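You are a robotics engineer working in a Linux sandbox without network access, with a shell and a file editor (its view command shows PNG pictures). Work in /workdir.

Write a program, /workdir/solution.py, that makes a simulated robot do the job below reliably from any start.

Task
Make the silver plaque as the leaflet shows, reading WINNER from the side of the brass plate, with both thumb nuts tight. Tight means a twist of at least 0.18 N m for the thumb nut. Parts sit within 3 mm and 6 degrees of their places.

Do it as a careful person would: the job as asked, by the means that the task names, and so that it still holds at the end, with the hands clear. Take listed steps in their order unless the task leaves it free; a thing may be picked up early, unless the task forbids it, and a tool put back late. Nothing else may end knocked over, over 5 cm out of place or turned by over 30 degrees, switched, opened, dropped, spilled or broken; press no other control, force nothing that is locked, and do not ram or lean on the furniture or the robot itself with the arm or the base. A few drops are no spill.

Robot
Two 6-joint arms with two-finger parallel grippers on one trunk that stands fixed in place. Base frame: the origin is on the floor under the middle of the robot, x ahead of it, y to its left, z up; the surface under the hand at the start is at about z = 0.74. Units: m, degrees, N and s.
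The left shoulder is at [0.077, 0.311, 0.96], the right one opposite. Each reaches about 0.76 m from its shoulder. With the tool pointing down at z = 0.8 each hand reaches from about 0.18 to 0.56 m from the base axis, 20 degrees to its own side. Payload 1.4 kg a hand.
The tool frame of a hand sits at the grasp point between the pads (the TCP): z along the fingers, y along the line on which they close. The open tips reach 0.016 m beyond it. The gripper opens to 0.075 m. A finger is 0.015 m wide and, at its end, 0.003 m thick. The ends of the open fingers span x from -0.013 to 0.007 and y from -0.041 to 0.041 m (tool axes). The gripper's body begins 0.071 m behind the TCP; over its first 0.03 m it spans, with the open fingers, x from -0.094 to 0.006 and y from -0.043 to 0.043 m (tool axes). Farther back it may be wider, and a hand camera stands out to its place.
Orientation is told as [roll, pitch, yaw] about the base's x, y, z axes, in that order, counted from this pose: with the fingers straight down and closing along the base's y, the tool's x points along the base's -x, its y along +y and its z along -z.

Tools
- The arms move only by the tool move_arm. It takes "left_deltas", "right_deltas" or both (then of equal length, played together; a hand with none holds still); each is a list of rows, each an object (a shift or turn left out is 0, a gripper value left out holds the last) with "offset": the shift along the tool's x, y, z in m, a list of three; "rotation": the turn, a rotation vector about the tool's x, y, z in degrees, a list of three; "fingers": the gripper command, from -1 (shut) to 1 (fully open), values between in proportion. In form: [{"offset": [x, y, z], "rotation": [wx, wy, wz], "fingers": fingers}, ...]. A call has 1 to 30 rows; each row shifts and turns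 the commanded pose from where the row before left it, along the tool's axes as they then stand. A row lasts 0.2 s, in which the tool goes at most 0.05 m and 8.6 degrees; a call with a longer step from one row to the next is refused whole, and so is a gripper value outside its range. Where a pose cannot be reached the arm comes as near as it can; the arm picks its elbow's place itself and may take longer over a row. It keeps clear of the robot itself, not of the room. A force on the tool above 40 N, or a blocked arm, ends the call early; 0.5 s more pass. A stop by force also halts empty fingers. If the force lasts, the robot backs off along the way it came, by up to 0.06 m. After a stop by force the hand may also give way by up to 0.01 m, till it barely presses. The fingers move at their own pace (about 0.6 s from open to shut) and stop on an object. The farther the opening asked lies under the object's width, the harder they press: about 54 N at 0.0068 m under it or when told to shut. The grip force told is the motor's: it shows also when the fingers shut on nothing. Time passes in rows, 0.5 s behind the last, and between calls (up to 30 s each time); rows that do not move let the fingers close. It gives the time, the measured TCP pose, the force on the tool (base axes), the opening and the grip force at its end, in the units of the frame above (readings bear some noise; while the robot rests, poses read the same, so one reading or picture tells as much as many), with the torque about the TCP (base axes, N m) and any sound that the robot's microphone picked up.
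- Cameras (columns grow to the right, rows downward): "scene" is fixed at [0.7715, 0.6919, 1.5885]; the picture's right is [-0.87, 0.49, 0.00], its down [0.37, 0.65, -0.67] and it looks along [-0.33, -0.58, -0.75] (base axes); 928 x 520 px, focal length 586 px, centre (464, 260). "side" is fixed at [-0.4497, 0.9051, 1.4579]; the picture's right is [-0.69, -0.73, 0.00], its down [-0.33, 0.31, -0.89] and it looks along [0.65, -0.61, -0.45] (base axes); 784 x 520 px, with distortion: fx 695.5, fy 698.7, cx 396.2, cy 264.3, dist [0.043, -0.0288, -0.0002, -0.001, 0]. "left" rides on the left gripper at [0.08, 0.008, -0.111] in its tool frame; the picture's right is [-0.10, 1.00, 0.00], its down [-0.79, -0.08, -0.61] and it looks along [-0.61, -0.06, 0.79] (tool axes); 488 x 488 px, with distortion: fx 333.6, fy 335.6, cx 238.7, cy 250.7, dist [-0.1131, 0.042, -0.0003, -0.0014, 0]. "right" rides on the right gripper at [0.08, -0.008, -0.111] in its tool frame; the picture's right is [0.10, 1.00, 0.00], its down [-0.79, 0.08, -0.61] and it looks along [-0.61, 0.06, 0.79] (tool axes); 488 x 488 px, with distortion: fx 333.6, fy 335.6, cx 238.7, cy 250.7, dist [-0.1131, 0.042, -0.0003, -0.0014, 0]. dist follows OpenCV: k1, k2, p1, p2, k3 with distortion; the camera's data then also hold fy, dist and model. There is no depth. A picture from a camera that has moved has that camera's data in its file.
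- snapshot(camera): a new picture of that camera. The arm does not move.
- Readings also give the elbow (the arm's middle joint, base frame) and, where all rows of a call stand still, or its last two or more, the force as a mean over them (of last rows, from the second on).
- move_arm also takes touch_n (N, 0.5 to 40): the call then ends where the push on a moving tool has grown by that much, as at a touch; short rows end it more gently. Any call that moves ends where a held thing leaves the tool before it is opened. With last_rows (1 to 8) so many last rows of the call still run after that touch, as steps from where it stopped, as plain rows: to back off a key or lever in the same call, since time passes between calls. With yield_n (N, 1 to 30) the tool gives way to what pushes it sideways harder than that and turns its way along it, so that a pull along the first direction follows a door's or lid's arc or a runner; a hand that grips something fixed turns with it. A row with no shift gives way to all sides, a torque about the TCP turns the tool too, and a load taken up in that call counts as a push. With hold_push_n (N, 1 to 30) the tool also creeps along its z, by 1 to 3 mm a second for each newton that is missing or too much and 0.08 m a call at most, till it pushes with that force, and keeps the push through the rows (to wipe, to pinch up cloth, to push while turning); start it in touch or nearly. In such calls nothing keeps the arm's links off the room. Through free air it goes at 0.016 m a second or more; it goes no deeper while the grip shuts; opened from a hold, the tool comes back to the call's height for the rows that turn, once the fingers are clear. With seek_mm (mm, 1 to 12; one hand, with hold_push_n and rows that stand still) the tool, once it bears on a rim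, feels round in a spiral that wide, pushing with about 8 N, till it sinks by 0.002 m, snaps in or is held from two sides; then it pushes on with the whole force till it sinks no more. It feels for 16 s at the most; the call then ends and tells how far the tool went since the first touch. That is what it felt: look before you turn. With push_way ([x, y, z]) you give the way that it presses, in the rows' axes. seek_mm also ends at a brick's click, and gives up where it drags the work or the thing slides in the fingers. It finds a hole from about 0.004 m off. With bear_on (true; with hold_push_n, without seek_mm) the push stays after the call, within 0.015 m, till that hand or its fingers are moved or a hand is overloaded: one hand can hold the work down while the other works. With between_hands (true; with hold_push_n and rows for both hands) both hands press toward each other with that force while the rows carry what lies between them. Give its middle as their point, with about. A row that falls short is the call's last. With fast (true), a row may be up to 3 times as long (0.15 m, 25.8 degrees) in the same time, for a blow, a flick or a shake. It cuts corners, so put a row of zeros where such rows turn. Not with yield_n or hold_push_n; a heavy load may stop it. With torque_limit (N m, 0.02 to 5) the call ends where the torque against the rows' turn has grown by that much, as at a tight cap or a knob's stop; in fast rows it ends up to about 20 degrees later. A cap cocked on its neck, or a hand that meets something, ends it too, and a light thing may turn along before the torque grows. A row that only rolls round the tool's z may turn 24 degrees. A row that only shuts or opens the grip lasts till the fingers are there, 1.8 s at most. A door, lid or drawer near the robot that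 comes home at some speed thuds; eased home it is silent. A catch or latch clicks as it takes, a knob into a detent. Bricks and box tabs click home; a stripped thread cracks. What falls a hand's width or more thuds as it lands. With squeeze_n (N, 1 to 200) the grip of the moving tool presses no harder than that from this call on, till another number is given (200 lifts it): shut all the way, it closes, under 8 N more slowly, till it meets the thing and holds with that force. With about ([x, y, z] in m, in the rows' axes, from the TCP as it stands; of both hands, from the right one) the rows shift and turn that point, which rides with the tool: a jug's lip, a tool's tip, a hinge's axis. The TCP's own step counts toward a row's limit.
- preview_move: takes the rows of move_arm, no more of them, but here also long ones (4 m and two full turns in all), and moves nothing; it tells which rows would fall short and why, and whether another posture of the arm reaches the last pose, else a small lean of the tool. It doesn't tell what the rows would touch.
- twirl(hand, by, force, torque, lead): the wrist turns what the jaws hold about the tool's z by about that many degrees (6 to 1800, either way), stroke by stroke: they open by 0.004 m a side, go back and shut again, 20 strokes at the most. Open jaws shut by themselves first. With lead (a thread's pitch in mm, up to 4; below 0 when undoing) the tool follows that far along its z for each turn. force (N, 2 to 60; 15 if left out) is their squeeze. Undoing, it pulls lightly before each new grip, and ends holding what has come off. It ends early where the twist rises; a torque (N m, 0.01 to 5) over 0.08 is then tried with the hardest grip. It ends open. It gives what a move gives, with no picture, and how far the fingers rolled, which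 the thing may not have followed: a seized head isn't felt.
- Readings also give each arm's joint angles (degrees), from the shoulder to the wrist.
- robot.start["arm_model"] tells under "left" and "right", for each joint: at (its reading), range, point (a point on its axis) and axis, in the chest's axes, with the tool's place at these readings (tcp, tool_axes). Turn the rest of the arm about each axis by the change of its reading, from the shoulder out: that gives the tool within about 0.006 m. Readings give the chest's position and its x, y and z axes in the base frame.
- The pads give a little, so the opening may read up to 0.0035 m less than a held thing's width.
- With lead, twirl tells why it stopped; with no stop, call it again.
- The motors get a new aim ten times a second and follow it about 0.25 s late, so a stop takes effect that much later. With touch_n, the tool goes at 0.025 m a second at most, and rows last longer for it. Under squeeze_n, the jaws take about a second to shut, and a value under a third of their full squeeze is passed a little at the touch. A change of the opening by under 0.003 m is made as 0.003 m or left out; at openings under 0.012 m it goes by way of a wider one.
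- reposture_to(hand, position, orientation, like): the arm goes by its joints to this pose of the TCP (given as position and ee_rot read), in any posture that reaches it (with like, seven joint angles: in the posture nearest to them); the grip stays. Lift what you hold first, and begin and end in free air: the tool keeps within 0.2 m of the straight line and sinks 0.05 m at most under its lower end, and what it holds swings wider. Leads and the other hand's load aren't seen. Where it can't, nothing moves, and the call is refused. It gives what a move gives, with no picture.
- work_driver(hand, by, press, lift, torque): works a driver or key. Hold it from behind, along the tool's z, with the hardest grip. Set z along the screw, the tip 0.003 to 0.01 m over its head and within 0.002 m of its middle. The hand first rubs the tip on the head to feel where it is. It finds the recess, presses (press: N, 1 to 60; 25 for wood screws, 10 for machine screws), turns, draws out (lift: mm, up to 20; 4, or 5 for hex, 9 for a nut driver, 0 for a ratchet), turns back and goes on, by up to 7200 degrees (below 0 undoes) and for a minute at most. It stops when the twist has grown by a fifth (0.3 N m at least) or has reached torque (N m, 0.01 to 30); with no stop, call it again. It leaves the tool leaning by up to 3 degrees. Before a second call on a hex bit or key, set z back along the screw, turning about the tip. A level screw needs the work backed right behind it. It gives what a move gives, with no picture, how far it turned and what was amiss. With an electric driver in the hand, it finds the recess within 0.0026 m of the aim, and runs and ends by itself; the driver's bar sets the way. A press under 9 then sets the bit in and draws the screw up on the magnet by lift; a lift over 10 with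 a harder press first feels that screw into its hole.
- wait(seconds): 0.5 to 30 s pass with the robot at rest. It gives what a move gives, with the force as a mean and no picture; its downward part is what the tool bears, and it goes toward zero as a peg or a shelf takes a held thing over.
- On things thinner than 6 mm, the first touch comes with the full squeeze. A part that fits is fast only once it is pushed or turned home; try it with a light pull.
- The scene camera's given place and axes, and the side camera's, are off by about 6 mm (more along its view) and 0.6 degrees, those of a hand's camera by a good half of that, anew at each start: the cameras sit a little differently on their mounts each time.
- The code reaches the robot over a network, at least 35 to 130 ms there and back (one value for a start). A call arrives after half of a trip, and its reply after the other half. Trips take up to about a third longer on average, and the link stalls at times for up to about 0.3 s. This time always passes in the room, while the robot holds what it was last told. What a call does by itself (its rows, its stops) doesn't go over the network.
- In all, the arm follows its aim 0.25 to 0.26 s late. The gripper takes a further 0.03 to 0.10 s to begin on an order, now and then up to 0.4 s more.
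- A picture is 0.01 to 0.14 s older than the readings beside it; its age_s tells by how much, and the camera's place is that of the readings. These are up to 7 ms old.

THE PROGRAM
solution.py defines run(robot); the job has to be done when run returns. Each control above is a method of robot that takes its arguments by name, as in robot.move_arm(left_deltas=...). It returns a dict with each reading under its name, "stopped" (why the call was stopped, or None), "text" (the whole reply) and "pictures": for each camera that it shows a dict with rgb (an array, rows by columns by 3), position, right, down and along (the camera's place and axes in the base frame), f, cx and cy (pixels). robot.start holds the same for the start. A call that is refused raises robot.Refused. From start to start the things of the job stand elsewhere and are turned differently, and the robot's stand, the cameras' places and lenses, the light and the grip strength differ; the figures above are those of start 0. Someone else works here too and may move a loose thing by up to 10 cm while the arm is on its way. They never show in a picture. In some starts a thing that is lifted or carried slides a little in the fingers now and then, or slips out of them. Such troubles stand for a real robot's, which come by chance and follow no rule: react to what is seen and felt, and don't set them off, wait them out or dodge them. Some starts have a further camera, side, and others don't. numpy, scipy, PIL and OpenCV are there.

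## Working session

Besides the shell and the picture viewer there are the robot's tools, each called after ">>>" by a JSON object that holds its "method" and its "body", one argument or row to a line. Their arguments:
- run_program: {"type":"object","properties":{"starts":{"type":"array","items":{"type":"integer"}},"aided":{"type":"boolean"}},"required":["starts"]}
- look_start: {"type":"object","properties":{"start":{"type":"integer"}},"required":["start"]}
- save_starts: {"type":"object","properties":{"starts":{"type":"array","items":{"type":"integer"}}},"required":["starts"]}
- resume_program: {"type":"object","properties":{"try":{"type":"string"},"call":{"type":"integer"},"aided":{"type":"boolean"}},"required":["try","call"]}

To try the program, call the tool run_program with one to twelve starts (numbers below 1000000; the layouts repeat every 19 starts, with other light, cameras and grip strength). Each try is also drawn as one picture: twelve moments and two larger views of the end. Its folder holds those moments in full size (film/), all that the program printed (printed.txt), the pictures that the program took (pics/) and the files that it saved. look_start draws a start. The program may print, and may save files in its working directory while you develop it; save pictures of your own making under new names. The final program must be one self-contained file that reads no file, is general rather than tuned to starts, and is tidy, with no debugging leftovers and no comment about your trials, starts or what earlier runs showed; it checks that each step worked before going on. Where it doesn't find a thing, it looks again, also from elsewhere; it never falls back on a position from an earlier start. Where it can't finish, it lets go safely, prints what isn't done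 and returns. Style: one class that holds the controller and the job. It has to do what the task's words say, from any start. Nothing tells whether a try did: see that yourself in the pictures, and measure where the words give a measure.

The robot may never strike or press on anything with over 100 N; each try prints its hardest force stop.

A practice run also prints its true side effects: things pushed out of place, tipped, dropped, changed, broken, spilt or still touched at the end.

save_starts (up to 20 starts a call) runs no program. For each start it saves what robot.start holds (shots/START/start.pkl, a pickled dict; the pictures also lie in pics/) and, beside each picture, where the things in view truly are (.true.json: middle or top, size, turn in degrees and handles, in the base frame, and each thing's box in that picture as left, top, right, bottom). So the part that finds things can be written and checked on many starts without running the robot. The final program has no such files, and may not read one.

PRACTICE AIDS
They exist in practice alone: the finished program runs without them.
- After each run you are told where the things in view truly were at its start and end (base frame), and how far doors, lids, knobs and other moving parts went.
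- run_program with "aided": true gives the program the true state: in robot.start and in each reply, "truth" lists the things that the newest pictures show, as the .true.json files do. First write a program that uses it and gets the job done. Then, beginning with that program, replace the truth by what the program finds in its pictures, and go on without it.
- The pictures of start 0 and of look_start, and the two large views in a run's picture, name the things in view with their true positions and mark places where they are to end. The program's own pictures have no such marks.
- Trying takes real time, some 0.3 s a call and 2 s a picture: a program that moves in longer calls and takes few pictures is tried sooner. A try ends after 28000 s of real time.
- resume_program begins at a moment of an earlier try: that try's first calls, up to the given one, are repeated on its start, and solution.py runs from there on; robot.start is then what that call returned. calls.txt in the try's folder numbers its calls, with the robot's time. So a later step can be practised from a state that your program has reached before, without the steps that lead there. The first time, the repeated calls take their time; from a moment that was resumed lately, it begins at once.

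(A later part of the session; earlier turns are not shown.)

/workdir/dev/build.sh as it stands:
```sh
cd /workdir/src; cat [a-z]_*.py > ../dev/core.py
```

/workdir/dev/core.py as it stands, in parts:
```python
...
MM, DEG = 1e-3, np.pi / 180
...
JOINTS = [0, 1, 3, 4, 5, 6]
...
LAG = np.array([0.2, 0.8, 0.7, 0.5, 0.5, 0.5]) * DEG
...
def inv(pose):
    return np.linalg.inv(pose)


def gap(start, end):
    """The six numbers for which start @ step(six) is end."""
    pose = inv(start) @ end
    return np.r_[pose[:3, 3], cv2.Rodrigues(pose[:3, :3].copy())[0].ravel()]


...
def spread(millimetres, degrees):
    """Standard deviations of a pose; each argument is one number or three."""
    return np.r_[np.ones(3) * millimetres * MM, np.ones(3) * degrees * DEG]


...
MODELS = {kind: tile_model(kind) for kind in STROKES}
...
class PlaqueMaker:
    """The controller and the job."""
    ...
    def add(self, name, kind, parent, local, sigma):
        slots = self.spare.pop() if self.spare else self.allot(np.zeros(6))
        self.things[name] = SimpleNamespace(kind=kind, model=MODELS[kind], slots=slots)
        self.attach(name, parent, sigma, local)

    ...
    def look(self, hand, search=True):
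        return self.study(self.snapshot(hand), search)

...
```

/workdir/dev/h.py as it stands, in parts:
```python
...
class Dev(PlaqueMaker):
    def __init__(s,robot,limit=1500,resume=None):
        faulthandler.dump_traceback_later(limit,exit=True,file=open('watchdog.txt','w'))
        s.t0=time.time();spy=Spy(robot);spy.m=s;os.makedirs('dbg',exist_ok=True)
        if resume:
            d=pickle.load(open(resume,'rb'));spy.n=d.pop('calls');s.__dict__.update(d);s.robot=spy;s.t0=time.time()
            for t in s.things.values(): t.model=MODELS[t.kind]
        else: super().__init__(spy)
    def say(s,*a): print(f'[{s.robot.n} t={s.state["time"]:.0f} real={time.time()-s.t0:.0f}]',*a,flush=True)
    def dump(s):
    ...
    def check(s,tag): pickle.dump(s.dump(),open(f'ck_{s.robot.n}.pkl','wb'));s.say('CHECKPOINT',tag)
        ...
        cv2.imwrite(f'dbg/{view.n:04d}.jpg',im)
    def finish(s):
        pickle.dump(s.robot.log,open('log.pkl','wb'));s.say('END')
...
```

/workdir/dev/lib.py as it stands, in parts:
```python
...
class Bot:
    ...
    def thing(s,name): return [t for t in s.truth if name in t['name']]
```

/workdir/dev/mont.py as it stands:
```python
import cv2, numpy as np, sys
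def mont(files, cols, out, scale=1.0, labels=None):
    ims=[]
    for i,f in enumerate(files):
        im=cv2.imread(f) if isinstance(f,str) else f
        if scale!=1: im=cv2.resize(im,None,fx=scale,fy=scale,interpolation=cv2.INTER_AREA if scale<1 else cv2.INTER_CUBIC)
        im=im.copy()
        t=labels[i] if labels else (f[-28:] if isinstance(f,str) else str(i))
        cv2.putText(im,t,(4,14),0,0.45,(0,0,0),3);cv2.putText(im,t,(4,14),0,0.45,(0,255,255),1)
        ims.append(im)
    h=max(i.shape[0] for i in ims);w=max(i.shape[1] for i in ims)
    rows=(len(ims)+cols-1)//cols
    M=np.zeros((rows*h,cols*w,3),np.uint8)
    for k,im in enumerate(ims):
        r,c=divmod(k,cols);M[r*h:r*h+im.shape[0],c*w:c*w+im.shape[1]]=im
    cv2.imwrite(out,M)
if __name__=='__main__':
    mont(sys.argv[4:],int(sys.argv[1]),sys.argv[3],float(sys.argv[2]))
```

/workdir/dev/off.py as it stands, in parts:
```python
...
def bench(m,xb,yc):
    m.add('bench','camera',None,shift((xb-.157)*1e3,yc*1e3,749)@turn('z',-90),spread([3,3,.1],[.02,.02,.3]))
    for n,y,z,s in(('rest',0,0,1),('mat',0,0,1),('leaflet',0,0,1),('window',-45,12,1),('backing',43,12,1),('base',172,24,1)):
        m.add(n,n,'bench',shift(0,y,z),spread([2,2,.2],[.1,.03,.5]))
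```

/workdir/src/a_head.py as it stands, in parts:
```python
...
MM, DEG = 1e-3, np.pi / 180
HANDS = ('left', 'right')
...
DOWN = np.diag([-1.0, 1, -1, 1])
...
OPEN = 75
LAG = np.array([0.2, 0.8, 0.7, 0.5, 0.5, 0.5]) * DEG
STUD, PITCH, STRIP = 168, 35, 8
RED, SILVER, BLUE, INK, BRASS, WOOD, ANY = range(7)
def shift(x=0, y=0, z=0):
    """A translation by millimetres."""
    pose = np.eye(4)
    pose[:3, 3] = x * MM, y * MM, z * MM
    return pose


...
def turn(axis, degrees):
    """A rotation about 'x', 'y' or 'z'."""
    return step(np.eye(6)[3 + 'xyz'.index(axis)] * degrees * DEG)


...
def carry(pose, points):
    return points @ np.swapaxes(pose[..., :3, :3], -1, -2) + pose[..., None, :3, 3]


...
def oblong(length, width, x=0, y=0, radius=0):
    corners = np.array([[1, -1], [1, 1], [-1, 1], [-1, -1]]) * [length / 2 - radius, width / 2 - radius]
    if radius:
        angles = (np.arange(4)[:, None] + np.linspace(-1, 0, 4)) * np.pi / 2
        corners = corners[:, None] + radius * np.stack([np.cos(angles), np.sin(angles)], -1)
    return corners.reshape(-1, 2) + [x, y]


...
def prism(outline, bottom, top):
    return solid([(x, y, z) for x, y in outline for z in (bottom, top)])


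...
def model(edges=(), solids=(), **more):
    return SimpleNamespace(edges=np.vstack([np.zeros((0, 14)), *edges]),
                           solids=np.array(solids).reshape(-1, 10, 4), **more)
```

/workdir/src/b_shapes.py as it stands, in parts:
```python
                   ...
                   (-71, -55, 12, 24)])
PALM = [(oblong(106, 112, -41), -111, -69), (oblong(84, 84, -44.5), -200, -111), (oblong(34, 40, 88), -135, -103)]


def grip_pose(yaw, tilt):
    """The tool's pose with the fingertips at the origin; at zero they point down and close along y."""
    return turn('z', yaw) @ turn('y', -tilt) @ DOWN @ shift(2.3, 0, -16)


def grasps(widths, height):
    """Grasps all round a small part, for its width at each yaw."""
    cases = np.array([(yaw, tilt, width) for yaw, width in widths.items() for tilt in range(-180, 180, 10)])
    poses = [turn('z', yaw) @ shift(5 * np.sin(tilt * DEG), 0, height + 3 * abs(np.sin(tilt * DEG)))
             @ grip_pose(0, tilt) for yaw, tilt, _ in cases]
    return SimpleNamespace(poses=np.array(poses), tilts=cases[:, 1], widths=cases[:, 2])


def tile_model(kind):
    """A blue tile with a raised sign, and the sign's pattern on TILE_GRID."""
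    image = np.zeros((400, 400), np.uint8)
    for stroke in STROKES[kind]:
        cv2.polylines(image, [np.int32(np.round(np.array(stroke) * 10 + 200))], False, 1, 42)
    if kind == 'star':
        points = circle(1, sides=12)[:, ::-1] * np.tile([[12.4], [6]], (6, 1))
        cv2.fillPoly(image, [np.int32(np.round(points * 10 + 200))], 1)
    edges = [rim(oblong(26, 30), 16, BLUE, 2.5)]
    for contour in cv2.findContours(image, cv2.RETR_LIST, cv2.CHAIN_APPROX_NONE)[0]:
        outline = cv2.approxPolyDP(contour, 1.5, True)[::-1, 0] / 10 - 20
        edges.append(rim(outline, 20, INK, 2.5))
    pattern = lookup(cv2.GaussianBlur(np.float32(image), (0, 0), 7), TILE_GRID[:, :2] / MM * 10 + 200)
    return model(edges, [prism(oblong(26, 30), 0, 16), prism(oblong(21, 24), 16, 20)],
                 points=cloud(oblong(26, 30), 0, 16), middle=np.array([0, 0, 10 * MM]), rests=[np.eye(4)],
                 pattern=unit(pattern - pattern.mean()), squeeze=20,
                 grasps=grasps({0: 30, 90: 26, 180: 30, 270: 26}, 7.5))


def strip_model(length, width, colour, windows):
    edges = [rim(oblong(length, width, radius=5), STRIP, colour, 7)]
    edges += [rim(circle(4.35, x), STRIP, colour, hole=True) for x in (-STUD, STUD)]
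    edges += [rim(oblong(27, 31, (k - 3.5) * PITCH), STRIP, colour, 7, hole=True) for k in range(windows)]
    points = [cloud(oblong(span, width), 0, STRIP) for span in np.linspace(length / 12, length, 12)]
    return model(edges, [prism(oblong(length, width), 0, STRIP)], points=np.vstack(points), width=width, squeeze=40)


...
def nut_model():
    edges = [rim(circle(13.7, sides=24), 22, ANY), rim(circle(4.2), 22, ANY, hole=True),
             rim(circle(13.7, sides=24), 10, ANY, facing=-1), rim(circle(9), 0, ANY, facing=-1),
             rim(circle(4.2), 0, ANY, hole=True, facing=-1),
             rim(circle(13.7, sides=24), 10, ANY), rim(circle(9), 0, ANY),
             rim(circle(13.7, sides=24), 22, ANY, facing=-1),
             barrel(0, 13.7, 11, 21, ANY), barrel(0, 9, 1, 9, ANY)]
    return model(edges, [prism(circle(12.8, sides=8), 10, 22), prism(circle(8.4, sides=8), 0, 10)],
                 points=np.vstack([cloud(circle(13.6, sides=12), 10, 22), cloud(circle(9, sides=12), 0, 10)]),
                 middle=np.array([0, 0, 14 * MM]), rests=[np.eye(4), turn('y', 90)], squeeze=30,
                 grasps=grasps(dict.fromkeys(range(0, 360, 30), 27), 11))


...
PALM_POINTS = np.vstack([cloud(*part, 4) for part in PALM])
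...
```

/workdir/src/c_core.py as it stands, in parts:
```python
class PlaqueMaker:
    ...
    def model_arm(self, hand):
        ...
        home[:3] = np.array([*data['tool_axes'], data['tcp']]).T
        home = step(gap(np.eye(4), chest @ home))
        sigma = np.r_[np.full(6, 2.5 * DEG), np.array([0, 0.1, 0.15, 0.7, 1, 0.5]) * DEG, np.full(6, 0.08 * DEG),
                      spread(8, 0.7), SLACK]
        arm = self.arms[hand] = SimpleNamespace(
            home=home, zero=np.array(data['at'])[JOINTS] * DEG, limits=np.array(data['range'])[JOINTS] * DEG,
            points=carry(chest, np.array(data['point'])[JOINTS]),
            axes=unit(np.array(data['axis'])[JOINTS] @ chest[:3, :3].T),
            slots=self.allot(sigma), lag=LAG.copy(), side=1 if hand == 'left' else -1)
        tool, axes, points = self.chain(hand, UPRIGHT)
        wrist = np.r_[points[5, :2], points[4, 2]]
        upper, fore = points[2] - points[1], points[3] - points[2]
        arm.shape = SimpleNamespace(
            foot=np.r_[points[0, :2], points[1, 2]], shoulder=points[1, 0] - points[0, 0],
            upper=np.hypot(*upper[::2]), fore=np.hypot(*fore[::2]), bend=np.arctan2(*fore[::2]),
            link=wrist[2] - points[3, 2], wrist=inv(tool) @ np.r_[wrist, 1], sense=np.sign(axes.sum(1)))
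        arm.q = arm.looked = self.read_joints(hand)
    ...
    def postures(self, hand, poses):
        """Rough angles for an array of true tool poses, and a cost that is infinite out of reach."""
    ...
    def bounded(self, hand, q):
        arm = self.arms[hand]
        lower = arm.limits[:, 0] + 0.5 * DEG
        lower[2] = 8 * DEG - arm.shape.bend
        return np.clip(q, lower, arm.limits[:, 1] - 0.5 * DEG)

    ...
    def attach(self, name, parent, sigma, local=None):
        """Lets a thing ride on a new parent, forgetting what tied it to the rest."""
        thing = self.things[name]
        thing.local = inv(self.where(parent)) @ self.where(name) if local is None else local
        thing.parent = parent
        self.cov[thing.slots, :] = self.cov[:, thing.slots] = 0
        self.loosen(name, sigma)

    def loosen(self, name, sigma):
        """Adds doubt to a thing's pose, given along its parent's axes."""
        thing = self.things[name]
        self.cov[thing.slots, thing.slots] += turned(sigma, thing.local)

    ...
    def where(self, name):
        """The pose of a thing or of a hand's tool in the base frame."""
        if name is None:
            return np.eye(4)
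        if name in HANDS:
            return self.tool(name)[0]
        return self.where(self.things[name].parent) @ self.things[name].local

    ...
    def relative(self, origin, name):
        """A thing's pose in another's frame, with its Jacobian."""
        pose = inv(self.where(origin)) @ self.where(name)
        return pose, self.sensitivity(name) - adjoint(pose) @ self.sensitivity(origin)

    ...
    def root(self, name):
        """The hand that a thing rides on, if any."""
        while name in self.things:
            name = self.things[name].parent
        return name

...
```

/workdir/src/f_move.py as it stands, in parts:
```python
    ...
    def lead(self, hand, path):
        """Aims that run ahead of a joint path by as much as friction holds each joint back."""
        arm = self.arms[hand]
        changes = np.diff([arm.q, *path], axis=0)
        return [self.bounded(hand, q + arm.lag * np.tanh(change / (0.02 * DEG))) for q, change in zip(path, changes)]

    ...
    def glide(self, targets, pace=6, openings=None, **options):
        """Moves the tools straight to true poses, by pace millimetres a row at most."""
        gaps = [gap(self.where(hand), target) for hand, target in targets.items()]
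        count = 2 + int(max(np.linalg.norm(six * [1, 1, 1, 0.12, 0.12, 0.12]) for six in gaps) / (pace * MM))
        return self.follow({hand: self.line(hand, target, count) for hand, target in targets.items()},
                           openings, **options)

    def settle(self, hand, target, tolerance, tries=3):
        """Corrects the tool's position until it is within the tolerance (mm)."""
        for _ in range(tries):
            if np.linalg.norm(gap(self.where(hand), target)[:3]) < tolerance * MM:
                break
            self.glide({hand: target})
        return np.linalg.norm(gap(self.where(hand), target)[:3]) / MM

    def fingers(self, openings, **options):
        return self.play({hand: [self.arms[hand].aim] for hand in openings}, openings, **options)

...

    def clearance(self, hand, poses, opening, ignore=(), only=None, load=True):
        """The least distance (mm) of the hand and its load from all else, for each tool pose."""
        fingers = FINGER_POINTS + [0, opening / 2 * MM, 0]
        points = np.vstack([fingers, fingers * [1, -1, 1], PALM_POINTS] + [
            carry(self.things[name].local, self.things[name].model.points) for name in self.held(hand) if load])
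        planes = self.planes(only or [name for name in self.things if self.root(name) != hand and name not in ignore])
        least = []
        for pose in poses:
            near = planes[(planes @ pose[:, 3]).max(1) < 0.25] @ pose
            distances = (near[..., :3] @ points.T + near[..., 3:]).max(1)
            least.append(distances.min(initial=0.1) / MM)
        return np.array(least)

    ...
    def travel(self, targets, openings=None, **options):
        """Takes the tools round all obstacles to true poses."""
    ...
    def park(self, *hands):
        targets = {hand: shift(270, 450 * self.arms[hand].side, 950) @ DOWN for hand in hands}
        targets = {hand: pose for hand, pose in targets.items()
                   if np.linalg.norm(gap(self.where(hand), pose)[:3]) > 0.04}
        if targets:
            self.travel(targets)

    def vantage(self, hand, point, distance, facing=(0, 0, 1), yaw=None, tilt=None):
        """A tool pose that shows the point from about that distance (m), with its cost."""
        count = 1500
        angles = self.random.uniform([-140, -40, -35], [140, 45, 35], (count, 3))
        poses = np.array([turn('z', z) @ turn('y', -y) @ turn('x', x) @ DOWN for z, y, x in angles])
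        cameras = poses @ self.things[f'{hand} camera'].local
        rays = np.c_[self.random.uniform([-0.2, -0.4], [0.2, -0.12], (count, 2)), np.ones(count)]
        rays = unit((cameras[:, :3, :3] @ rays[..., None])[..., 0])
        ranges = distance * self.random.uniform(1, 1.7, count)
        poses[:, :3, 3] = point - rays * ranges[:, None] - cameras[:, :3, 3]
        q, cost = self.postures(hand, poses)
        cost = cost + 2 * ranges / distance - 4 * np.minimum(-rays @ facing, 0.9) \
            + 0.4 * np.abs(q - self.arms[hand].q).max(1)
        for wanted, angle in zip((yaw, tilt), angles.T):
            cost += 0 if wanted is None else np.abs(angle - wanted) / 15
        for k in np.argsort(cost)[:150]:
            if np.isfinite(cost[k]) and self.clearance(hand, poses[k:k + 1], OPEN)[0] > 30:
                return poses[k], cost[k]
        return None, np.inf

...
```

View /workdir/start0/pics/000_scene.png

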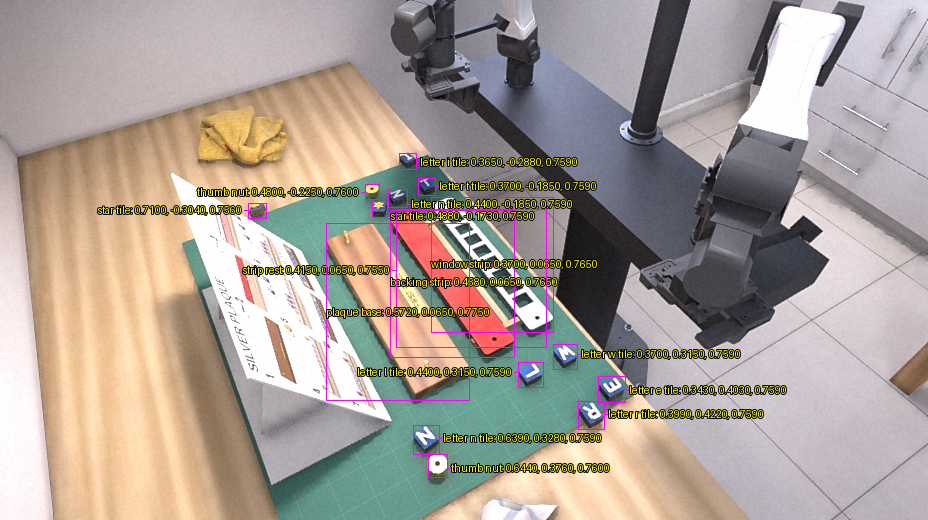

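```bash
cd /workdir; python - <<'EOF'
import re
p='src/b_shapes.py';s=open(p).read()
a=s.index('def grip_pose');b=s.index('def tile_model')
s=s[:a]+'''def grip_pose(yaw, tilt):
    """The tool's pose with the middle of its pads at the origin; at zero it points down and closes along y."""
    return turn('z', yaw) @ turn('y', -tilt) @ DOWN @ shift(z=-11)


def low_grip(x, height, yaw, tilt):
    """A grip whose lowest fingertip corner is at that height."""
    pose = grip_pose(yaw, tilt)
    return shift(x, 0, height) @ shift(z=-carry(pose, TIP_CORNERS)[:, 2].min() / MM) @ pose


def grasps(cases):
    """Gathers (pose of the tool, width, cost, tilt) cases."""
    return SimpleNamespace(**dict(zip(('poses', 'widths', 'costs', 'tilts'), map(np.array, zip(*cases)))))


def all_round(widths, height):
    """Grasps from every side of a small part, for its width at each yaw."""
    return grasps((shift(z=height) @ grip_pose(yaw, tilt), width, min(abs(tilt), 60) / 50, tilt)
                  for yaw, width in widths.items() for tilt in (*range(-140, 141, 10), 180, 160, -160))


def post_grasps(x, height, width):
    """Grasps of an upright round part of the base."""
    return grasps((low_grip(x, height, yaw, tilt), width, abs(tilt) / 60, tilt)
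                  for yaw in range(0, 360, 10) for tilt in range(-50, 51, 5))


'''+s[b:]
s=s.replace("PALM = [","TIP_CORNERS = np.array([(-7.5, 0, 16), (3, 0, 16)]) * MM\nPALM = [")
s=s.replace("grasps=grasps({0: 30, 90: 26, 180: 30, 270: 26}, 7.5))","grasps=all_round({0: 30, 90: 26, 180: 30, 270: 26}, 12))")
s=s.replace("grasps=grasps(dict.fromkeys(range(0, 360, 30), 27), 11))","grasps=all_round(dict.fromkeys(range(0, 360, 30), 27), 14.5))")
s=s.replace("""    return model(edges, [prism(oblong(length, width), 0, STRIP)], points=np.vstack(points), width=width, squeeze=40)""",
"""    cases = [(low_grip(x, 0.8, yaw, tilt), width, (x / 60) ** 2 + (tilt / 30) ** 2, tilt)
             for x in range(-120, 121, 10) for yaw in (0, 180) for tilt in range(-45, 46, 5)]
    return model(edges, [prism(oblong(length, width), 0, STRIP)], points=np.vstack(points), squeeze=45,
                 grasps=grasps(cases))""")
open(p,'w').write(s)
EOF
cat > src/g_hold.py <<'EOF'
    # --------------------------------------------------------------- planning

    def reach_costs(self, poses, choices):
        """How awkward each grasp of a thing is, by hand and by pose of the thing."""
        tools = poses[:, None] @ choices.poses
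        costs = np.full((2, *tools.shape[:2]), np.inf)
        downward = tools[..., 2, 2] < -0.6
        for k, hand in enumerate(HANDS):
            costs[k, downward] = self.postures(hand, tools[downward])[1]
        return costs + choices.costs / 2

    def room(self, hand, tool, width, ignore):
        """The cost of a grasp for what stands near it, and the opening that suits it."""
        if not np.isfinite(self.postures(hand, np.array([shift(z=HOVER) @ tool, tool @ shift(z=-HOVER)]))[1]).all():
            return np.inf, OPEN
        ignore = [*ignore, *(name for name in self.things if self.root(name))]
        options = []
        for side in (8.5, 6, 4, 2.5):
            clear = self.clearance(hand, [shift(z=3) @ tool], width + 2 * side, ignore, load=False)[0]
            options.append((5 * np.exp(-min(clear, side) / 2) - 0.01 * side if clear > 0.5 else np.inf,
                            width + 2 * side))
            if clear > side:
                break
        return min(options)

    def plan(self, name, goals, spots=(), choices=None, hands=HANDS, straight=False):
        """The first move of the cheapest way to bring a thing to one of the goals, or None.

        The thing may be set down at spots on the way, to be taken anew or by the other hand.
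        """
        choices = choices or self.things[name].model.grasps
        poses = np.array([self.where(name), *goals, *spots])
        ends = slice(1, 1 + len(goals))
        costs = self.reach_costs(poses, choices)
        costs[[hand not in hands for hand in HANDS]] = np.inf
        if straight:
            costs[:, ends, choices.tilts != 0] = np.inf
        useful = np.flatnonzero(np.isfinite(costs).any((0, 1)))
        costs = np.float32(np.concatenate(costs[..., useful], 1))
        ignore = [name, *(other for other, thing in self.things.items() if thing.parent == name == 'base')]
        openings = {}
        for _ in range(400 * bool(len(useful))):
            ahead = np.full(len(poses), np.inf, np.float32)
            ahead[ends] = 0
            for _ in range(4 if len(spots) else 1):
                onward = (costs + ahead[:, None]).min(0)
                ahead[ends.stop:] = REGRASP + (costs[ends.stop:] + onward).min(1, initial=np.inf)
            onward = (costs + ahead[:, None]).min(0)
            total = (costs[0] + onward).min()
            if not np.isfinite(total):
                break
            way = [(0, (costs[0] + onward).argmin())]
            for _ in range(5):
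                place = (costs[:, way[-1][1]] + ahead).argmin()
                way.append((place, way[-1][1]))
                if place < ends.stop:
                    break
                way.append((place, (costs[place] + onward).argmin()))
            fresh = [case for case in way if case not in openings]
            for place, column in fresh:
                hand, k = HANDS[column // len(useful)], useful[column % len(useful)]
                cost, openings[place, column] = self.room(hand, poses[place] @ choices.poses[k], choices.widths[k], ignore)
                costs[place, column] += cost
            if not fresh:
                place, column = way[1]
                k = useful[column % len(useful)]
                return SimpleNamespace(hand=HANDS[column // len(useful)], grasp=choices.poses[k], cost=total,
                                       width=choices.widths[k], tilt=choices.tilts[k], goal=poses[place],
                                       final=place < ends.stop, opening=openings[way[0]], release=openings[way[1]])
        return None

    def free_spots(self, name):
        """Poses in which a small part could be set down on the mat."""
        shape = self.things[name].model
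        grid = np.array([(x, y, 10, 1 / MM) for x in range(-330, 331, 30) for y in range(-75, 196, 30)]) * MM
        others = [other for other in self.things if other not in (name, 'mat') and not self.root(other)]
        planes = self.planes(others, 'bench')
        room = np.min([(planes @ (grid + [0, 0, z * MM, 0]).T).max(1).min(0) for z in (0, 15)], 0)
        turns = [turn('z', yaw) @ rest for rest in shape.rests for yaw in range(0, 360, 45)]
        turns = [shift(z=-carry(pose, shape.points)[:, 2].min() / MM) @ pose for pose in turns]
        return [self.where('bench') @ shift(x / MM, y / MM) @ pose for x, y, _, _ in grid[room > 0.038] for pose in turns]

EOF
sed -i 's/^STUD, PITCH, STRIP = 168, 35, 8/STUD, PITCH, STRIP = 168, 35, 8\nHOVER, REGRASP = 32, 4/' src/a_head.py
python - <<'EOF'
p='/workdir/src/f_move.py';s=open(p).read()
s=s.replace("""        planes = self.planes(only or [name for name in self.things if self.root(name) != hand and name not in ignore])
""","""        margins = np.zeros(len(points))
        margins[2 * len(fingers):][:len(PALM_POINTS)] = 8 * MM
        planes = self.planes([name for name in self.things if self.root(name) != hand and name not in ignore])
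""").replace("distances = (near[..., :3] @ points.T + near[..., 3:]).max(1)","distances = (near[..., :3] @ points.T + near[..., 3:]).max(1) - margins").replace("ignore=(), only=None, load=True","ignore=(), load=True")
s=s.replace("OPEN)[0] > 30:","OPEN)[0] > 24:")
open(p,'w').write(s)
EOF
sh dev/build.sh
python - <<'EOF'
import pickle
L=pickle.load(open('/workdir/tmp/layouts.pkl','rb'))
print(L[0][0]); t=L[0][1]; print(type(t)); print(list(t.items())[:2] if isinstance(t,dict) else t[:2])
print({s:L[s][0] for s in L})
EOF
```

```text
[0.572, 0.065]
<class 'list'>
[{'name': 'backing strip', 'centre': [0.458, 0.065, 0.765], 'size': [0.376, 0.058, 0.008], 'yaw': -90.0, 'tilt': 0, 'foot_top_z': [0.761, 0.769], 'box': [-19, 270, 95, 326]}, {'name': 'window strip', 'centre': [0.37, 0.065, 0.765], 'size': [0.368, 0.05, 0.008], 'yaw': -90.0, 'tilt': 0, 'foot_top_z': [0.761, 0.769], 'box': [-19, 216, 73, 271]}]
{0: [0.572, 0.065], 1: [0.622, -0.035], 2: [0.572, 0.015], 3: [0.622, 0.115], 4: [0.572, 0.165], 5: [0.622, 0.015], 6: [0.572, -0.035], 7: [0.622, 0.065], 8: [0.672, 0.015], 9: [0.622, 0.015], 10: [0.572, 0.165], 11: [0.572, 0.015], 12: [0.622, 0.115], 13: [0.572, -0.035], 14: [0.622, 0.065], 15: [0.572, 0.065], 16: [0.572, 0.115], 17: [0.572, 0.115], 18: [0.572, -0.035]}
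```

```bash
cd /workdir; cat > dev/world.py <<'EOF'
from off import *
L=pickle.load(open('/workdir/tmp/layouts.pkl','rb'))
def world(s):
    R=SimpleNamespace(start=pickle.load(open(f'/workdir/shots/{s}/start.pkl','rb')))
    m=PlaqueMaker(R);bench(m,*L[s][0])
    for k,t in enumerate(L[s][1]):
        n=t['name']
        kind='nut' if 'nut' in n else 'star' if 'star' in n else n.split()[1].upper() if 'letter' in n else None
        if not kind: continue
        T=turn('z',t.get('yaw') or 0)@turn('y',t.get('tilt') or 0)
        if kind!='nut' and 0<(t.get('tilt') or 0)<45: T=turn('x',np.sign(t['centre'][1])*-t['tilt'])@turn('z',t['yaw'])
        T[:3,3]=np.array(t['centre'])-T[:3,:3]@[0,0,.011 if kind=='nut' else .010]
        m.add(f'{kind} {k}',kind,None,T,spread(1,1))
    return m
EOF
cat > tmp/t7.py <<'EOF'
import sys; sys.path.insert(0,'/workdir/dev')
from world import *
import core
def show(p): return 'NONE' if p is None else f'{p.hand[0]} x{p.grasp[0,3]/MM:.0f} yaw{np.degrees(np.arctan2(-p.grasp[0,1],p.grasp[1,1])):.0f} t{p.tilt} c{p.cost:.1f} o{p.opening:.0f}'
for s in (0,1,3,4,5,7,8):
    m=world(s);B=m.where('bench');out=[]
    def move(n,T): m.things[n].local=inv(B)@T
    p=m.plan('backing',[B@shift(0,-49,20)]);out.append('stack '+show(p));move('backing',B@shift(0,-49,20))
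    for h,x in(('left',-168),('right',168)):
        out.append('base '+show(m.plan('base',[B@shift(0,60,36)],choices=post_grasps(x,3,8),hands=[h])))
    move('base',B@shift(0,60,36))
    out.append('back '+show(m.plan('backing',[m.where('base')])));move('backing',m.where('base'))
    out.append('win '+show(m.plan('window',[m.where('base')@shift(z=8)])))
    print(s,L[s][0],' | '.join(out))
EOF
timeout 300 python tmp/t7.py
```

```text
0 [0.572, 0.065] stack l x-1 yaw-0 t5 c0.8 o75 | base l x-169 yaw80 t25 c0.4 o25 | base r x170 yaw110 t30 c0.6 o25 | back l x-11 yaw-0 t5 c1.4 o70 | win l x-11 yaw-0 t5 c1.3 o58
1 [0.622, -0.035] stack r x23 yaw180 t15 c1.4 o75 | base l x-170 yaw70 t40 c0.7 o25 | base r x169 yaw100 t35 c0.6 o25 | back r x24 yaw180 t20 c2.3 o70 | win r x24 yaw180 t20 c2.4 o58
3 [0.622, 0.115] stack l x-11 yaw-0 t5 c0.9 o75 | base l x-168 yaw90 t35 c0.6 o25 | base r x171 yaw110 t45 c0.8 o25 | back l x-12 yaw-0 t10 c1.7 o70 | win l x-12 yaw-0 t10 c1.7 o58
4 [0.572, 0.165] stack l x0 yaw-0 t0 c0.7 o75 | base l x-168 yaw90 t25 c0.4 o25 | base r x172 yaw120 t40 c0.7 o25 | back l x0 yaw-0 t0 c1.2 o70 | win l x0 yaw-0 t0 c1.1 o58
5 [0.622, 0.015] stack l x-24 yaw-0 t20 c1.6 o75 | base l x-169 yaw80 t35 c0.7 o25 | base r x170 yaw110 t40 c0.7 o25 | back l x-25 yaw-0 t25 c2.6 o70 | win l x-25 yaw-0 t25 c2.6 o58
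7 [0.622, 0.065] stack l x-12 yaw-0 t10 c1.2 o75 | base l x-169 yaw80 t35 c0.6 o25 | base r x170 yaw110 t40 c0.7 o25 | back l x-23 yaw-0 t15 c2.0 o70 | win l x-23 yaw-0 t15 c2.1 o58
8 [0.672, 0.015] stack l x-34 yaw180 t-20 c2.8 o75 | base l x-169 yaw80 t45 c0.9 o25 | base r x169 yaw100 t45 c1.0 o25 | back l x-45 yaw180 t-25 c4.3 o66 | win l x-74 yaw180 t-20 c4.5 o58
```

```bash
cd /workdir; cat > tmp/t8.py <<'EOF'
import sys; sys.path.insert(0,'/workdir/dev')
from off import *
for run in sorted(glob.glob('/workdir/runs/008*'))[:2]:
    L=pickle.load(open(run+'/log.pkl','rb'));print(run)
    prev={}
    for l in L:
        if l['kind']!='move_arm': continue
        for h in HANDS:
            q=np.array(l['r'][h+'_joint angles'])[JOINTS]
            if h+'_deltas' in l['kw'] and h in prev and h=='left': print(h[0],'e',(l['aim'][h]/DEG-q).round(2),' dq',(q-prev[h]).round(0))
            prev[h]=q
EOF
timeout 60 python tmp/t8.py; grep -n "reposture\|twirl\|seek" -r runs/*/calls.txt | head -5
```

```text
/workdir/runs/008_start10
l e [-0.06 -0.65  0.65 -0.62 -0.43  0.27]  dq [-33.  -7.  36. -43. -10.  38.]
l e [-0.04  0.54 -0.45  0.17 -0.66 -0.41]  dq [  0.  15. -15.   0. -18. -78.]
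l e [ 0.27 -0.62  0.1  -0.35  0.71 -0.38]  dq [ 24. -13.  17. -15.  35. -48.]
l e [-0.33 -0.48 -0.59  0.55 -0.42  0.35]  dq [-39.  -8. -18.  48.  -6.  36.]
l e [ 0.1   0.56 -0.53 -0.58  0.53  0.13]  dq [ 23.  21.  -5. -17.  18.  15.]
l e [ 0.26  0.74 -0.36 -0.18  0.7  -0.47]  dq [  1.  10. -14. -16.   6. -51.]
l e [-0.21  0.88 -0.87  0.36 -0.42 -0.58]  dq [ -3.  13. -23.   5. -16. -11.]
l e [-0.36 -0.68  0.34  0.48 -0.39  0.37]  dq [-19. -46.  46.  27.  -8.  46.]
/workdir/runs/008_start17
l e [-0.4   0.83  0.22 -0.16 -0.5   0.28]  dq [-32.  18.  -1. -16. -21.  39.]
l e [ 0.17 -0.73  0.32 -0.25  0.23 -0.64]  dq [ 25. -28.  49. -52.  31. -43.]
l e [ 0.28  0.59 -0.54  0.35 -0.25 -0.35]  dq [  3.  20. -30.  33.  -7. -77.]
l e [-0.26 -0.77 -0.2   0.27 -0.41  0.54]  dq [-45. -21.  -0.  30.  -3.  36.]
l e [ 0.26  0.68 -0.65 -0.29  0.53 -0.46]  dq [ 25.  18.  -2. -18.  19. -36.]
l e [-0.19  0.57 -0.34 -0.56 -0.39 -0.52]  dq [ -1.   6. -11. -10. -13. -36.]
l e [ 0.41  0.7  -0.42 -0.67 -0.43 -0.47]  dq [  1.  11. -12. -10.  -2.  -1.]
l e [-0.19 -0.37  0.31  0.54 -0.27  0.66]  dq [-29. -38.  27.  38.  -4.  73.]
```

```bash
cd /workdir; cat >> src/g_hold.py <<'EOF'
    # --------------------------------------------------------------- handling

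    def gripping(self, hand, width):
        """Whether the fingers press on something of about that width."""
        return abs(self.arms[hand].opening - width + 1) < 3.5 and self.state[f'{hand}_finger_force'] > 5

    def grip(self, name, moves, squeeze):
        """Shuts the hands on a thing; False if it is no longer there or is not caught."""
        def tools(back):
            return {move.hand: self.where(name) @ move.grasp @ shift(z=-back) for move in moves}

        openings = {move.hand: move.opening for move in moves}
        self.park(*[hand for hand in HANDS if hand not in openings])
        self.travel(tools(HOVER), openings)
        for _ in range(3):
            if not any([self.look(hand, search=False).get(name) for hand in openings]) or name not in self.things:
                return False
            if all(np.linalg.norm(gap(self.where(hand), pose)[:2]) < 5 * MM for hand, pose in tools(HOVER).items()):
                break
            self.glide(tools(HOVER))
        arrived = self.glide(tools(0))
        for hand, pose in tools(0).items():
            arrived = arrived and self.settle(hand, pose, 1.2) < 3
        if arrived:
            self.fingers(dict.fromkeys(openings, 0), squeeze_n=squeeze)
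            if all(self.gripping(move.hand, move.width) for move in moves):
                return True
        self.let_go(openings)
        self.loosen(name, spread([2, 2, 0.2], [0.3, 0.3, 2]))
        return False

    def let_go(self, openings):
        """Opens the hands and draws them back along their fingers."""
        self.fingers(openings)
        for hand in openings:
            self.arms[hand].droop[:] = 0
        self.glide({hand: self.where(hand) @ shift(z=-HOVER) for hand in openings}, 8)

    def take(self, name, move):
        """Picks a thing up; from then on it rides on the hand."""
        if not self.grip(name, [move], self.things[name].model.squeeze):
            return False
        shifted = gap(inv(move.grasp), self.relative(move.hand, name)[0])[:3] @ move.grasp[:3, :3]
        self.attach(name, move.hand, spread([0.7, 0.5, 0.5], [0.7, 1, 0.7]),
                    shift(shifted[0] / MM, 0, shifted[2] / MM) @ inv(move.grasp))
        return self.bring(name, shift(z=HOVER) @ self.where(name))

    def holder(self, name, pose):
        """The hand that holds a thing, with the tool's pose that gives the thing this pose."""
        thing = self.things[name]
        return {thing.parent: pose @ inv(thing.local)}

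    def bring(self, name, pose, pace=6, **options):
        """Moves a held thing straight to a pose; False if the arm was stopped or the thing has left it."""
        hand = self.things[name].parent
        width = self.arms[hand].opening
        return self.glide(self.holder(name, pose), pace, **options) and self.gripping(hand, width)

    def leave(self, name, parent, opening, sigma):
        """Lets go of a held thing where it is."""
        hand = self.things[name].parent
        self.attach(name, parent, sigma)
        self.let_go({hand: opening})
        return self.look(hand, search=False).get(name)

EOF
python - <<'EOF'
p='/workdir/src/f_move.py';s=open(p).read()
s=s.replace("""        return [self.bounded(hand, q + arm.lag * np.tanh(change / (0.02 * DEG))) for q, change in zip(path, changes)]""",
"""        return [self.bounded(hand, q + arm.droop + arm.lag * np.tanh(change / (0.02 * DEG)))
                for q, change in zip(path, changes)]""")
open(p,'w').write(s)
p='/workdir/src/c_core.py';s=open(p).read()
s=s.replace("lag=LAG.copy(), side=","lag=LAG.copy(), droop=np.zeros(6), side=")
open(p,'w').write(s)
p='/workdir/dev/h.py';s=open(p).read()
s=s.replace("            for t in s.things.values(): t.model=MODELS[t.kind]\n","            for t in s.things.values(): t.model=MODELS[t.kind]\n            for a in s.arms.values(): a.__dict__.setdefault('droop',np.zeros(6))\n")
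s=s.replace("    def finish(s):","""    def glide(s,targets,*a,**k):
        ok=super().glide(targets,*a,**k)
        if getattr(s,'loud',0):
            for h,T in targets.items():
                W=s.where(h);g=gap(T,W);s.say('glide',h[0],'err',(W[:3,3]-T[:3,3])/MM,g[3:]/DEG,'F',s.state[h+'_contact_force'],'w',round(s.arms[h].opening,1),s.state[h+'_finger_force'])
        return ok
    def finish(s):""")
open(p,'w').write(s)
EOF
sh dev/build.sh
cat > solution.py <<'EOF'
import sys; sys.path.insert(0,'/workdir/dev')
from h import *
def run(robot):
    m=Dev(robot,500,resume='/workdir/runs/008_start23/ck_31.pkl');m.loud=1
    try:
        B=lambda *a:m.where('bench')@shift(*a)
        mv=m.plan('backing',[m.where('window')@shift(0,-4,8)]);print(mv.hand,mv.tilt,mv.grasp[:3,3])
        print('take',m.take('backing',mv))
        print(m.look(mv.hand,False));print('in hand',gap(inv(mv.grasp),m.things['backing'].local)/spread(1,1))
        goal=lambda z:m.where('window')@shift(0,-4,8+z)
        m.bring('backing',goal(20));print(m.look(mv.hand,False));print('in hand',gap(inv(mv.grasp),m.things['backing'].local)/spread(1,1))
        m.bring('backing',goal(0))
        print(m.leave('backing','bench',mv.release,spread([2,2,2],[1,1,1])));print(gap(goal(0),m.where('backing'))/spread(1,1))
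        m.check('stacked')
        goal=B(0,60,36)
        mvs=[m.plan('base',[goal],choices=post_grasps(x,3,8),hands=[h]) for h,x in(('left',-168),('right',168))]
        print('grip',m.grip('base',mvs,50),[m.arms[h].opening for h in HANDS])
        m.check('gripped')
        G={h:m.relative('base',h)[0] for h in HANDS}
        for T in (shift(z=22)@m.where('base'),shift(z=10)@goal,goal):
            m.glide({h:T@G[h] for h in HANDS},6);print([((m.arms[h].aim-m.arms[h].q)/DEG).round(2).tolist() for h in HANDS])
        m.attach('base','bench',spread([3,3,1],[1,.2,1]),inv(m.where('bench'))@goal)
        m.let_go({h:25 for h in HANDS})
        for h in HANDS: print(m.look(h,False))
        print(gap(goal,m.where('base'))/spread(1,1))
        m.check('base moved')
    except Exception: traceback.print_exc(file=sys.stdout)
    m.finish()
EOF
```

```text
(no output)
```

>>> {"method": "resume_program", "body": {
  "try": "008_start23",
  "call": 31
}}

```text
start 23: the program ran to its end; ended at 114 s after 31 calls; force stops 0; side effects: plaque rest tipped; plaque rest on the floor; plaque backing on the floor; plaque frame on the floor; picture: runs/009_start23/film.png
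truly, at the start (base frame, m): backing strip middle [0.458, 0.165, 0.765], turned -90.0 degrees; window strip middle [0.37, 0.165, 0.765], turned -90.0 degrees; star tile middle [0.455, -0.092, 0.759], turned 180.0 degrees; letter w tile middle [0.37, 0.415, 0.759], turned 0.0 degrees; letter i tile middle [0.335, -0.164, 0.759], turned 31.0 degrees; letter n tile middle [0.322, 0.381, 0.759], turned -5.0 degrees; letter n tile middle [0.599, -0.071, 0.759], turned -115.0 degrees; letter e tile middle [0.464, 0.478, 0.759], turned 50.0 degrees; letter r tile middle [0.586, 0.503, 0.759], turned -61.0 degrees; star tile middle [0.445, -0.143, 0.759], turned -8.0 degrees; thumb nut middle [0.397, 0.54, 0.752], turned 44.0 degrees; thumb nut middle [0.656, -0.147, 0.76], turned 140.0 degrees; strip rest middle [0.415, 0.165, 0.755], turned -90.0 degrees; letter l tile middle [0.44, 0.415, 0.759], turned -90.0 degrees; plaque base middle [0.572, 0.165, 0.775], turned -90.0 degrees; plaque project board middle [0.59, 0.165, 0.744], turned -90.0 degrees
truly, at the end (base frame, m): backing strip middle [0.189, 0.168, 0.045], turned -78.0 degrees; window strip middle [0.236, 0.183, 0.04], turned -78.0 degrees; star tile middle [0.455, -0.092, 0.759], turned 180.0 degrees; letter w tile middle [0.37, 0.415, 0.759], turned 0.0 degrees; letter i tile middle [0.335, -0.164, 0.759], turned 31.0 degrees; letter n tile middle [0.322, 0.381, 0.759], turned -5.0 degrees; letter n tile middle [0.599, -0.071, 0.759], turned -115.0 degrees; letter e tile middle [0.464, 0.478, 0.759], turned 50.0 degrees; letter r tile middle [0.586, 0.503, 0.759], turned -61.0 degrees; star tile middle [0.445, -0.143, 0.759], turned -8.0 degrees; thumb nut middle [0.397, 0.54, 0.752], turned 44.0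 degrees; thumb nut middle [0.656, -0.147, 0.76], turned 140.0 degrees; letter l tile middle [0.44, 0.415, 0.759], turned -90.0 degrees; letter t tile middle [0.37, -0.085, 0.759], turned -180.0 degrees; plaque base middle [0.456, 0.165, 0.775], turned -89.0 degrees; plaque project board middle [0.59, 0.165, 0.744], turned -90.0 degrees
-0.6  0.7] [ 0.4  0.1 -0.2] F [0.2, -0.7, 3.7] w 57.1 43.2
[43 t=88 real=20] glide l err [0.1 0.  1.3] [ 0.3  0.2 -0. ] F [0.1, -0.7, -1.2] w 75.1 0.1
True
[ 3.   3.  -1.2 -0.1  0.6  0.1]
[44 t=88 real=21] CHECKPOINT stacked
[48 t=97 real=28] glide l err [ 1.6 -1.   0.8] [-0.1 -0.4  0.2] F [-2.9, 0.4, 2.0] w 23.8 0.0
[48 t=97 real=28] glide r err [2.2 1.3 3. ] [ 0.3 -0.4 -0. ] F [-6.5, -4.7, 1.1] w 25.2 0.1
[49 t=98 real=29] glide l err [-1.5 -0.1 -0.6] [ 0.   0.5 -0.1] F [-3.8, -0.5, 1.2] w 23.8 0.1
[50 t=99 real=30] glide l err [-1.5  0.6 -1.7] [-0.4  0.3 -0. ] F [3.8, 0.3, -1.4] w 23.8 0.1
[51 t=100 real=30] glide l err [ 0.5  0.1 -0. ] [-0.2 -0.  -0.1] F [-0.4, -0.4, -1.5] w 23.8 0.0
[52 t=101 real=31] glide r err [-1.2  0.7  0.3] [-0.   0.3 -0.2] F [1.0, 1.1, 0.7] w 25.2 0.0
[53 t=102 real=32] glide r err [0.3 1.1 1.2] [ 0.  -0.3  0. ] F [1.1, 0.3, 0.6] w 25.2 0.1
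[54 t=103 real=32] glide r err [0.4 1.3 0.8] [-0.  -0.  -0.2] F [-7.1, -3.6, -0.2] w 25.2 0.0
grip True [7.199999999999999, 7.199999999999999]
[55 t=104 real=33] CHECKPOINT gripped
[56 t=106 real=36] glide l err [ -9.4  -0.2 -20.2] [ 0.   2.6 -0.1] F [-5.2, 0.1, -3.4] w 7.2 46.4
[56 t=106 real=36] glide r err [ -6.4  -1.2 -17.8] [-1.   2.   0.5] F [1.4, 1.0, -3.4] w 7.2 48.8
[[0.01, -2.63, -1.48, 0.48, -0.08, -0.01], [-0.03, -2.08, -0.72, 0.33, 0.83, -0.44]]
[57 t=110 real=50] glide l err [-13.7  -1.8 -14.3] [-0.1  3.4  0.1] F [2.7, -0.6, -4.8] w 7.2 46.9
[57 t=110 real=50] glide r err [ -5.2  -2.  -14.1] [-0.3  1.9  0.5] F [5.4, 3.7, -4.7] w 7.2 48.0
[[-0.51, -2.23, -0.08, -1.75, -0.86, -0.26], [0.23, -2.04, 0.62, -0.83, 0.9, -0.14]]
[58 t=112 real=53] glide l err [-11.1  -1.3  -5.1] [0.1 2.6 0.2] F [-1.1, -2.1, -3.0] w 7.2 46.9
[58 t=112 real=53] glide r err [-4.8 -0.4 -5. ] [0.1 1.4 0.1] F [0.3, 0.1, -1.9] w 7.2 48.6
[[-0.37, -0.86, -0.82, -2.54, -0.6, 0.15], [-0.12, -0.93, 0.89, -1.78, 0.45, -0.79]]
[60 t=114 real=56] glide l err [-3.   0.7 -2.1] [-0.1  0.3 -0.1] F [5.6, -0.1, -1.6] w 25.2 0.1
[60 t=114 real=56] glide r err [-0.1 -0.5 -4.4] [ 0.3  0.5 -0.2] F [3.6, 1.0, -1.7] w 25.2 0.1
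{'backing': False, 'window': None, 'base': False, 'W 1': None, 'L 2': True, 'N 3': None, 'E 4': True, 'R 5': True, 'nut 6': None, 'T 8': None, 'star 10': None}
{'backing': False, 'window': None, 'base': False, 'N 3': None, 'I 7': None, 'T 8': None, 'star 9': None, 'star 10': True, 'N 11': True, 'nut 12': None}
[ 0.1  0.2  0.  -0.  -0.   0. ]
[62 t=114 real=58] CHECKPOINT base moved
[62 t=114 real=58] END
```

```bash
cd /workdir; head -22 runs/009_start23/printed.txt | cut -c1-260
```

```text
left 0 [0. 0. 0.]
[35 t=76 real=8] glide l err [1.1 0.2 0.1] [-0.1  0.1 -0.1] F [-2.9, 0.9, 2.2] w 75.1 0.1
[37 t=79 real=11] glide l err [-1.2 -0.2 -3.8] [ 0.7  0.1 -0.1] F [1.8, -1.1, -1.5] w 57.1 43.5
take True
{'backing': True, 'window': True, 'base': True, 'W 1': None, 'L 2': None, 'N 3': None, 'E 4': None, 'R 5': None, 'nut 6': None, 'I 7': None, 'T 8': None, 'star 9': None, 'star 10': None, 'N 11': None, 'nut 12': None}
in hand [ 0.5  0.1  1.3  0.   0.3 -0.3]
[39 t=83 real=15] glide l err [ 0.5 -1.1 -0.1] [ 0.   0.1 -0.3] F [4.3, -1.5, -1.0] w 57.1 43.2
{'backing': True, 'window': None, 'base': None, 'W 1': None, 'L 2': None, 'N 3': None, 'E 4': None, 'R 5': None, 'nut 6': None, 'I 7': None, 'T 8': None, 'star 9': None, 'star 10': None, 'N 11': None}
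in hand [ 0.5  0.1  1.2  0.   0.3 -0.3]
[41 t=85 real=18] glide l err [-1.5 -0.6  0.7] [ 0.4  0.1 -0.2] F [0.2, -0.7, 3.7] w 57.1 43.2
[43 t=88 real=20] glide l err [0.1 0.  1.3] [ 0.3  0.2 -0. ] F [0.1, -0.7, -1.2] w 75.1 0.1
True
[ 3.   3.  -1.2 -0.1  0.6  0.1]
[44 t=88 real=21] CHECKPOINT stacked
[48 t=97 real=28] glide l err [ 1.6 -1.   0.8] [-0.1 -0.4  0.2] F [-2.9, 0.4, 2.0] w 23.8 0.0
[48 t=97 real=28] glide r err [2.2 1.3 3. ] [ 0.3 -0.4 -0. ] F [-6.5, -4.7, 1.1] w 25.2 0.1
[49 t=98 real=29] glide l err [-1.5 -0.1 -0.6] [ 0.   0.5 -0.1] F [-3.8, -0.5, 1.2] w 23.8 0.1
[50 t=99 real=30] glide l err [-1.5  0.6 -1.7] [-0.4  0.3 -0. ] F [3.8, 0.3, -1.4] w 23.8 0.1
[51 t=100 real=30] glide l err [ 0.5  0.1 -0. ] [-0.2 -0.  -0.1] F [-0.4, -0.4, -1.5] w 23.8 0.0
[52 t=101 real=31] glide r err [-1.2  0.7  0.3] [-0.   0.3 -0.2] F [1.0, 1.1, 0.7] w 25.2 0.0
[53 t=102 real=32] glide r err [0.3 1.1 1.2] [ 0.  -0.3  0. ] F [1.1, 0.3, 0.6] w 25.2 0.1
[54 t=103 real=32] glide r err [0.4 1.3 0.8] [-0.  -0.  -0.2] F [-7.1, -3.6, -0.2] w 25.2 0.0
```

View /workdir/runs/009_start23/film.png

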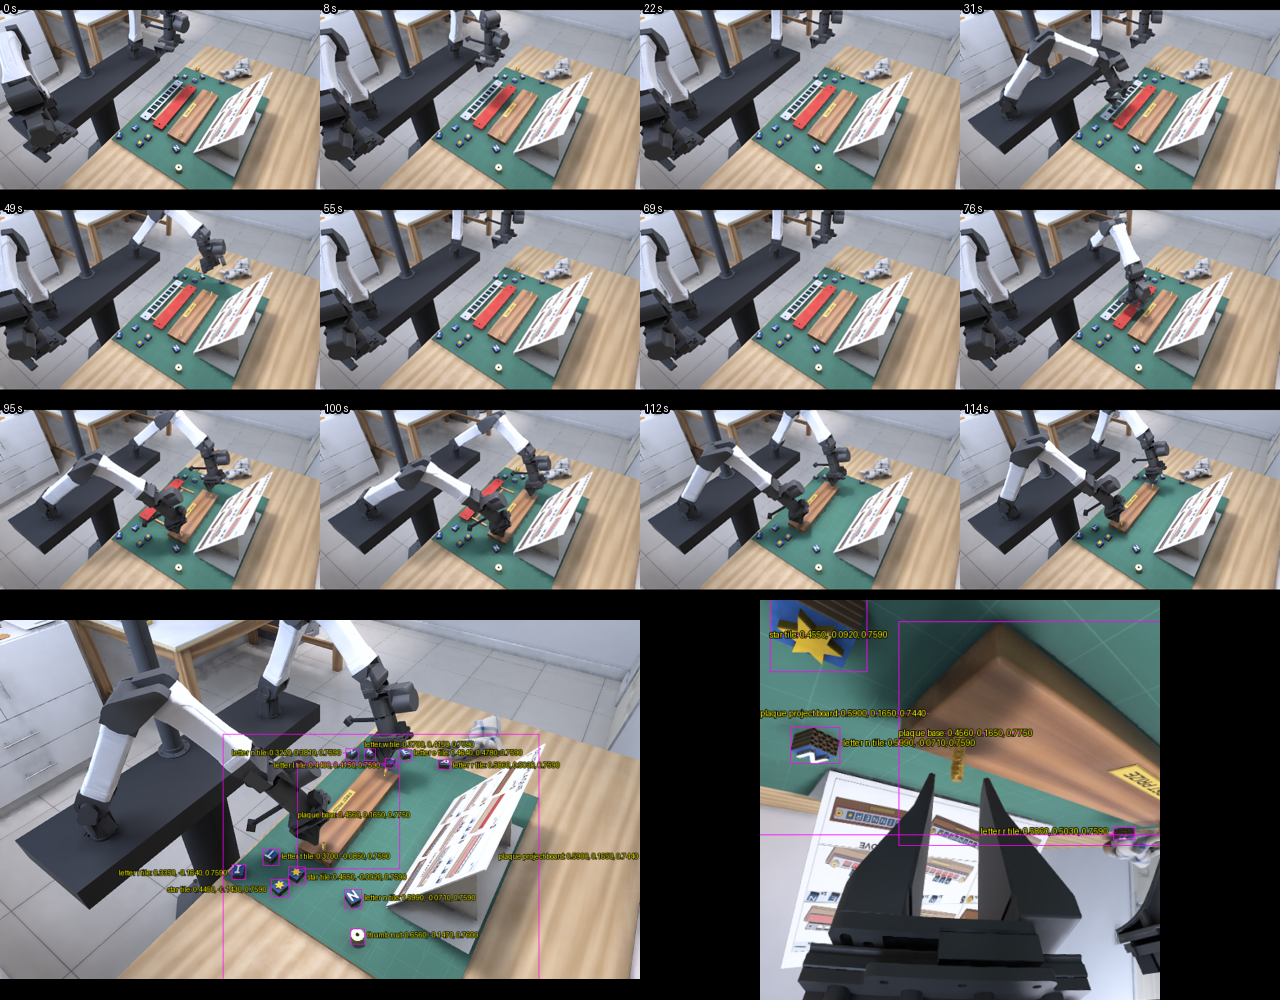

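```bash
cd /workdir; ls runs/009_start23/dbg/*.jpg | tr '\n' ' '; python dev/mont.py 3 0.85 tmp/m.png runs/009_start23/dbg/00{34,38,40,44,46,47}.jpg
```

```text
runs/009_start23/dbg/0034.jpg runs/009_start23/dbg/0038.jpg runs/009_start23/dbg/0040.jpg runs/009_start23/dbg/0044.jpg runs/009_start23/dbg/0046.jpg runs/009_start23/dbg/0047.jpg runs/009_start23/dbg/0061.jpg runs/009_start23/dbg/0062.jpg 
```

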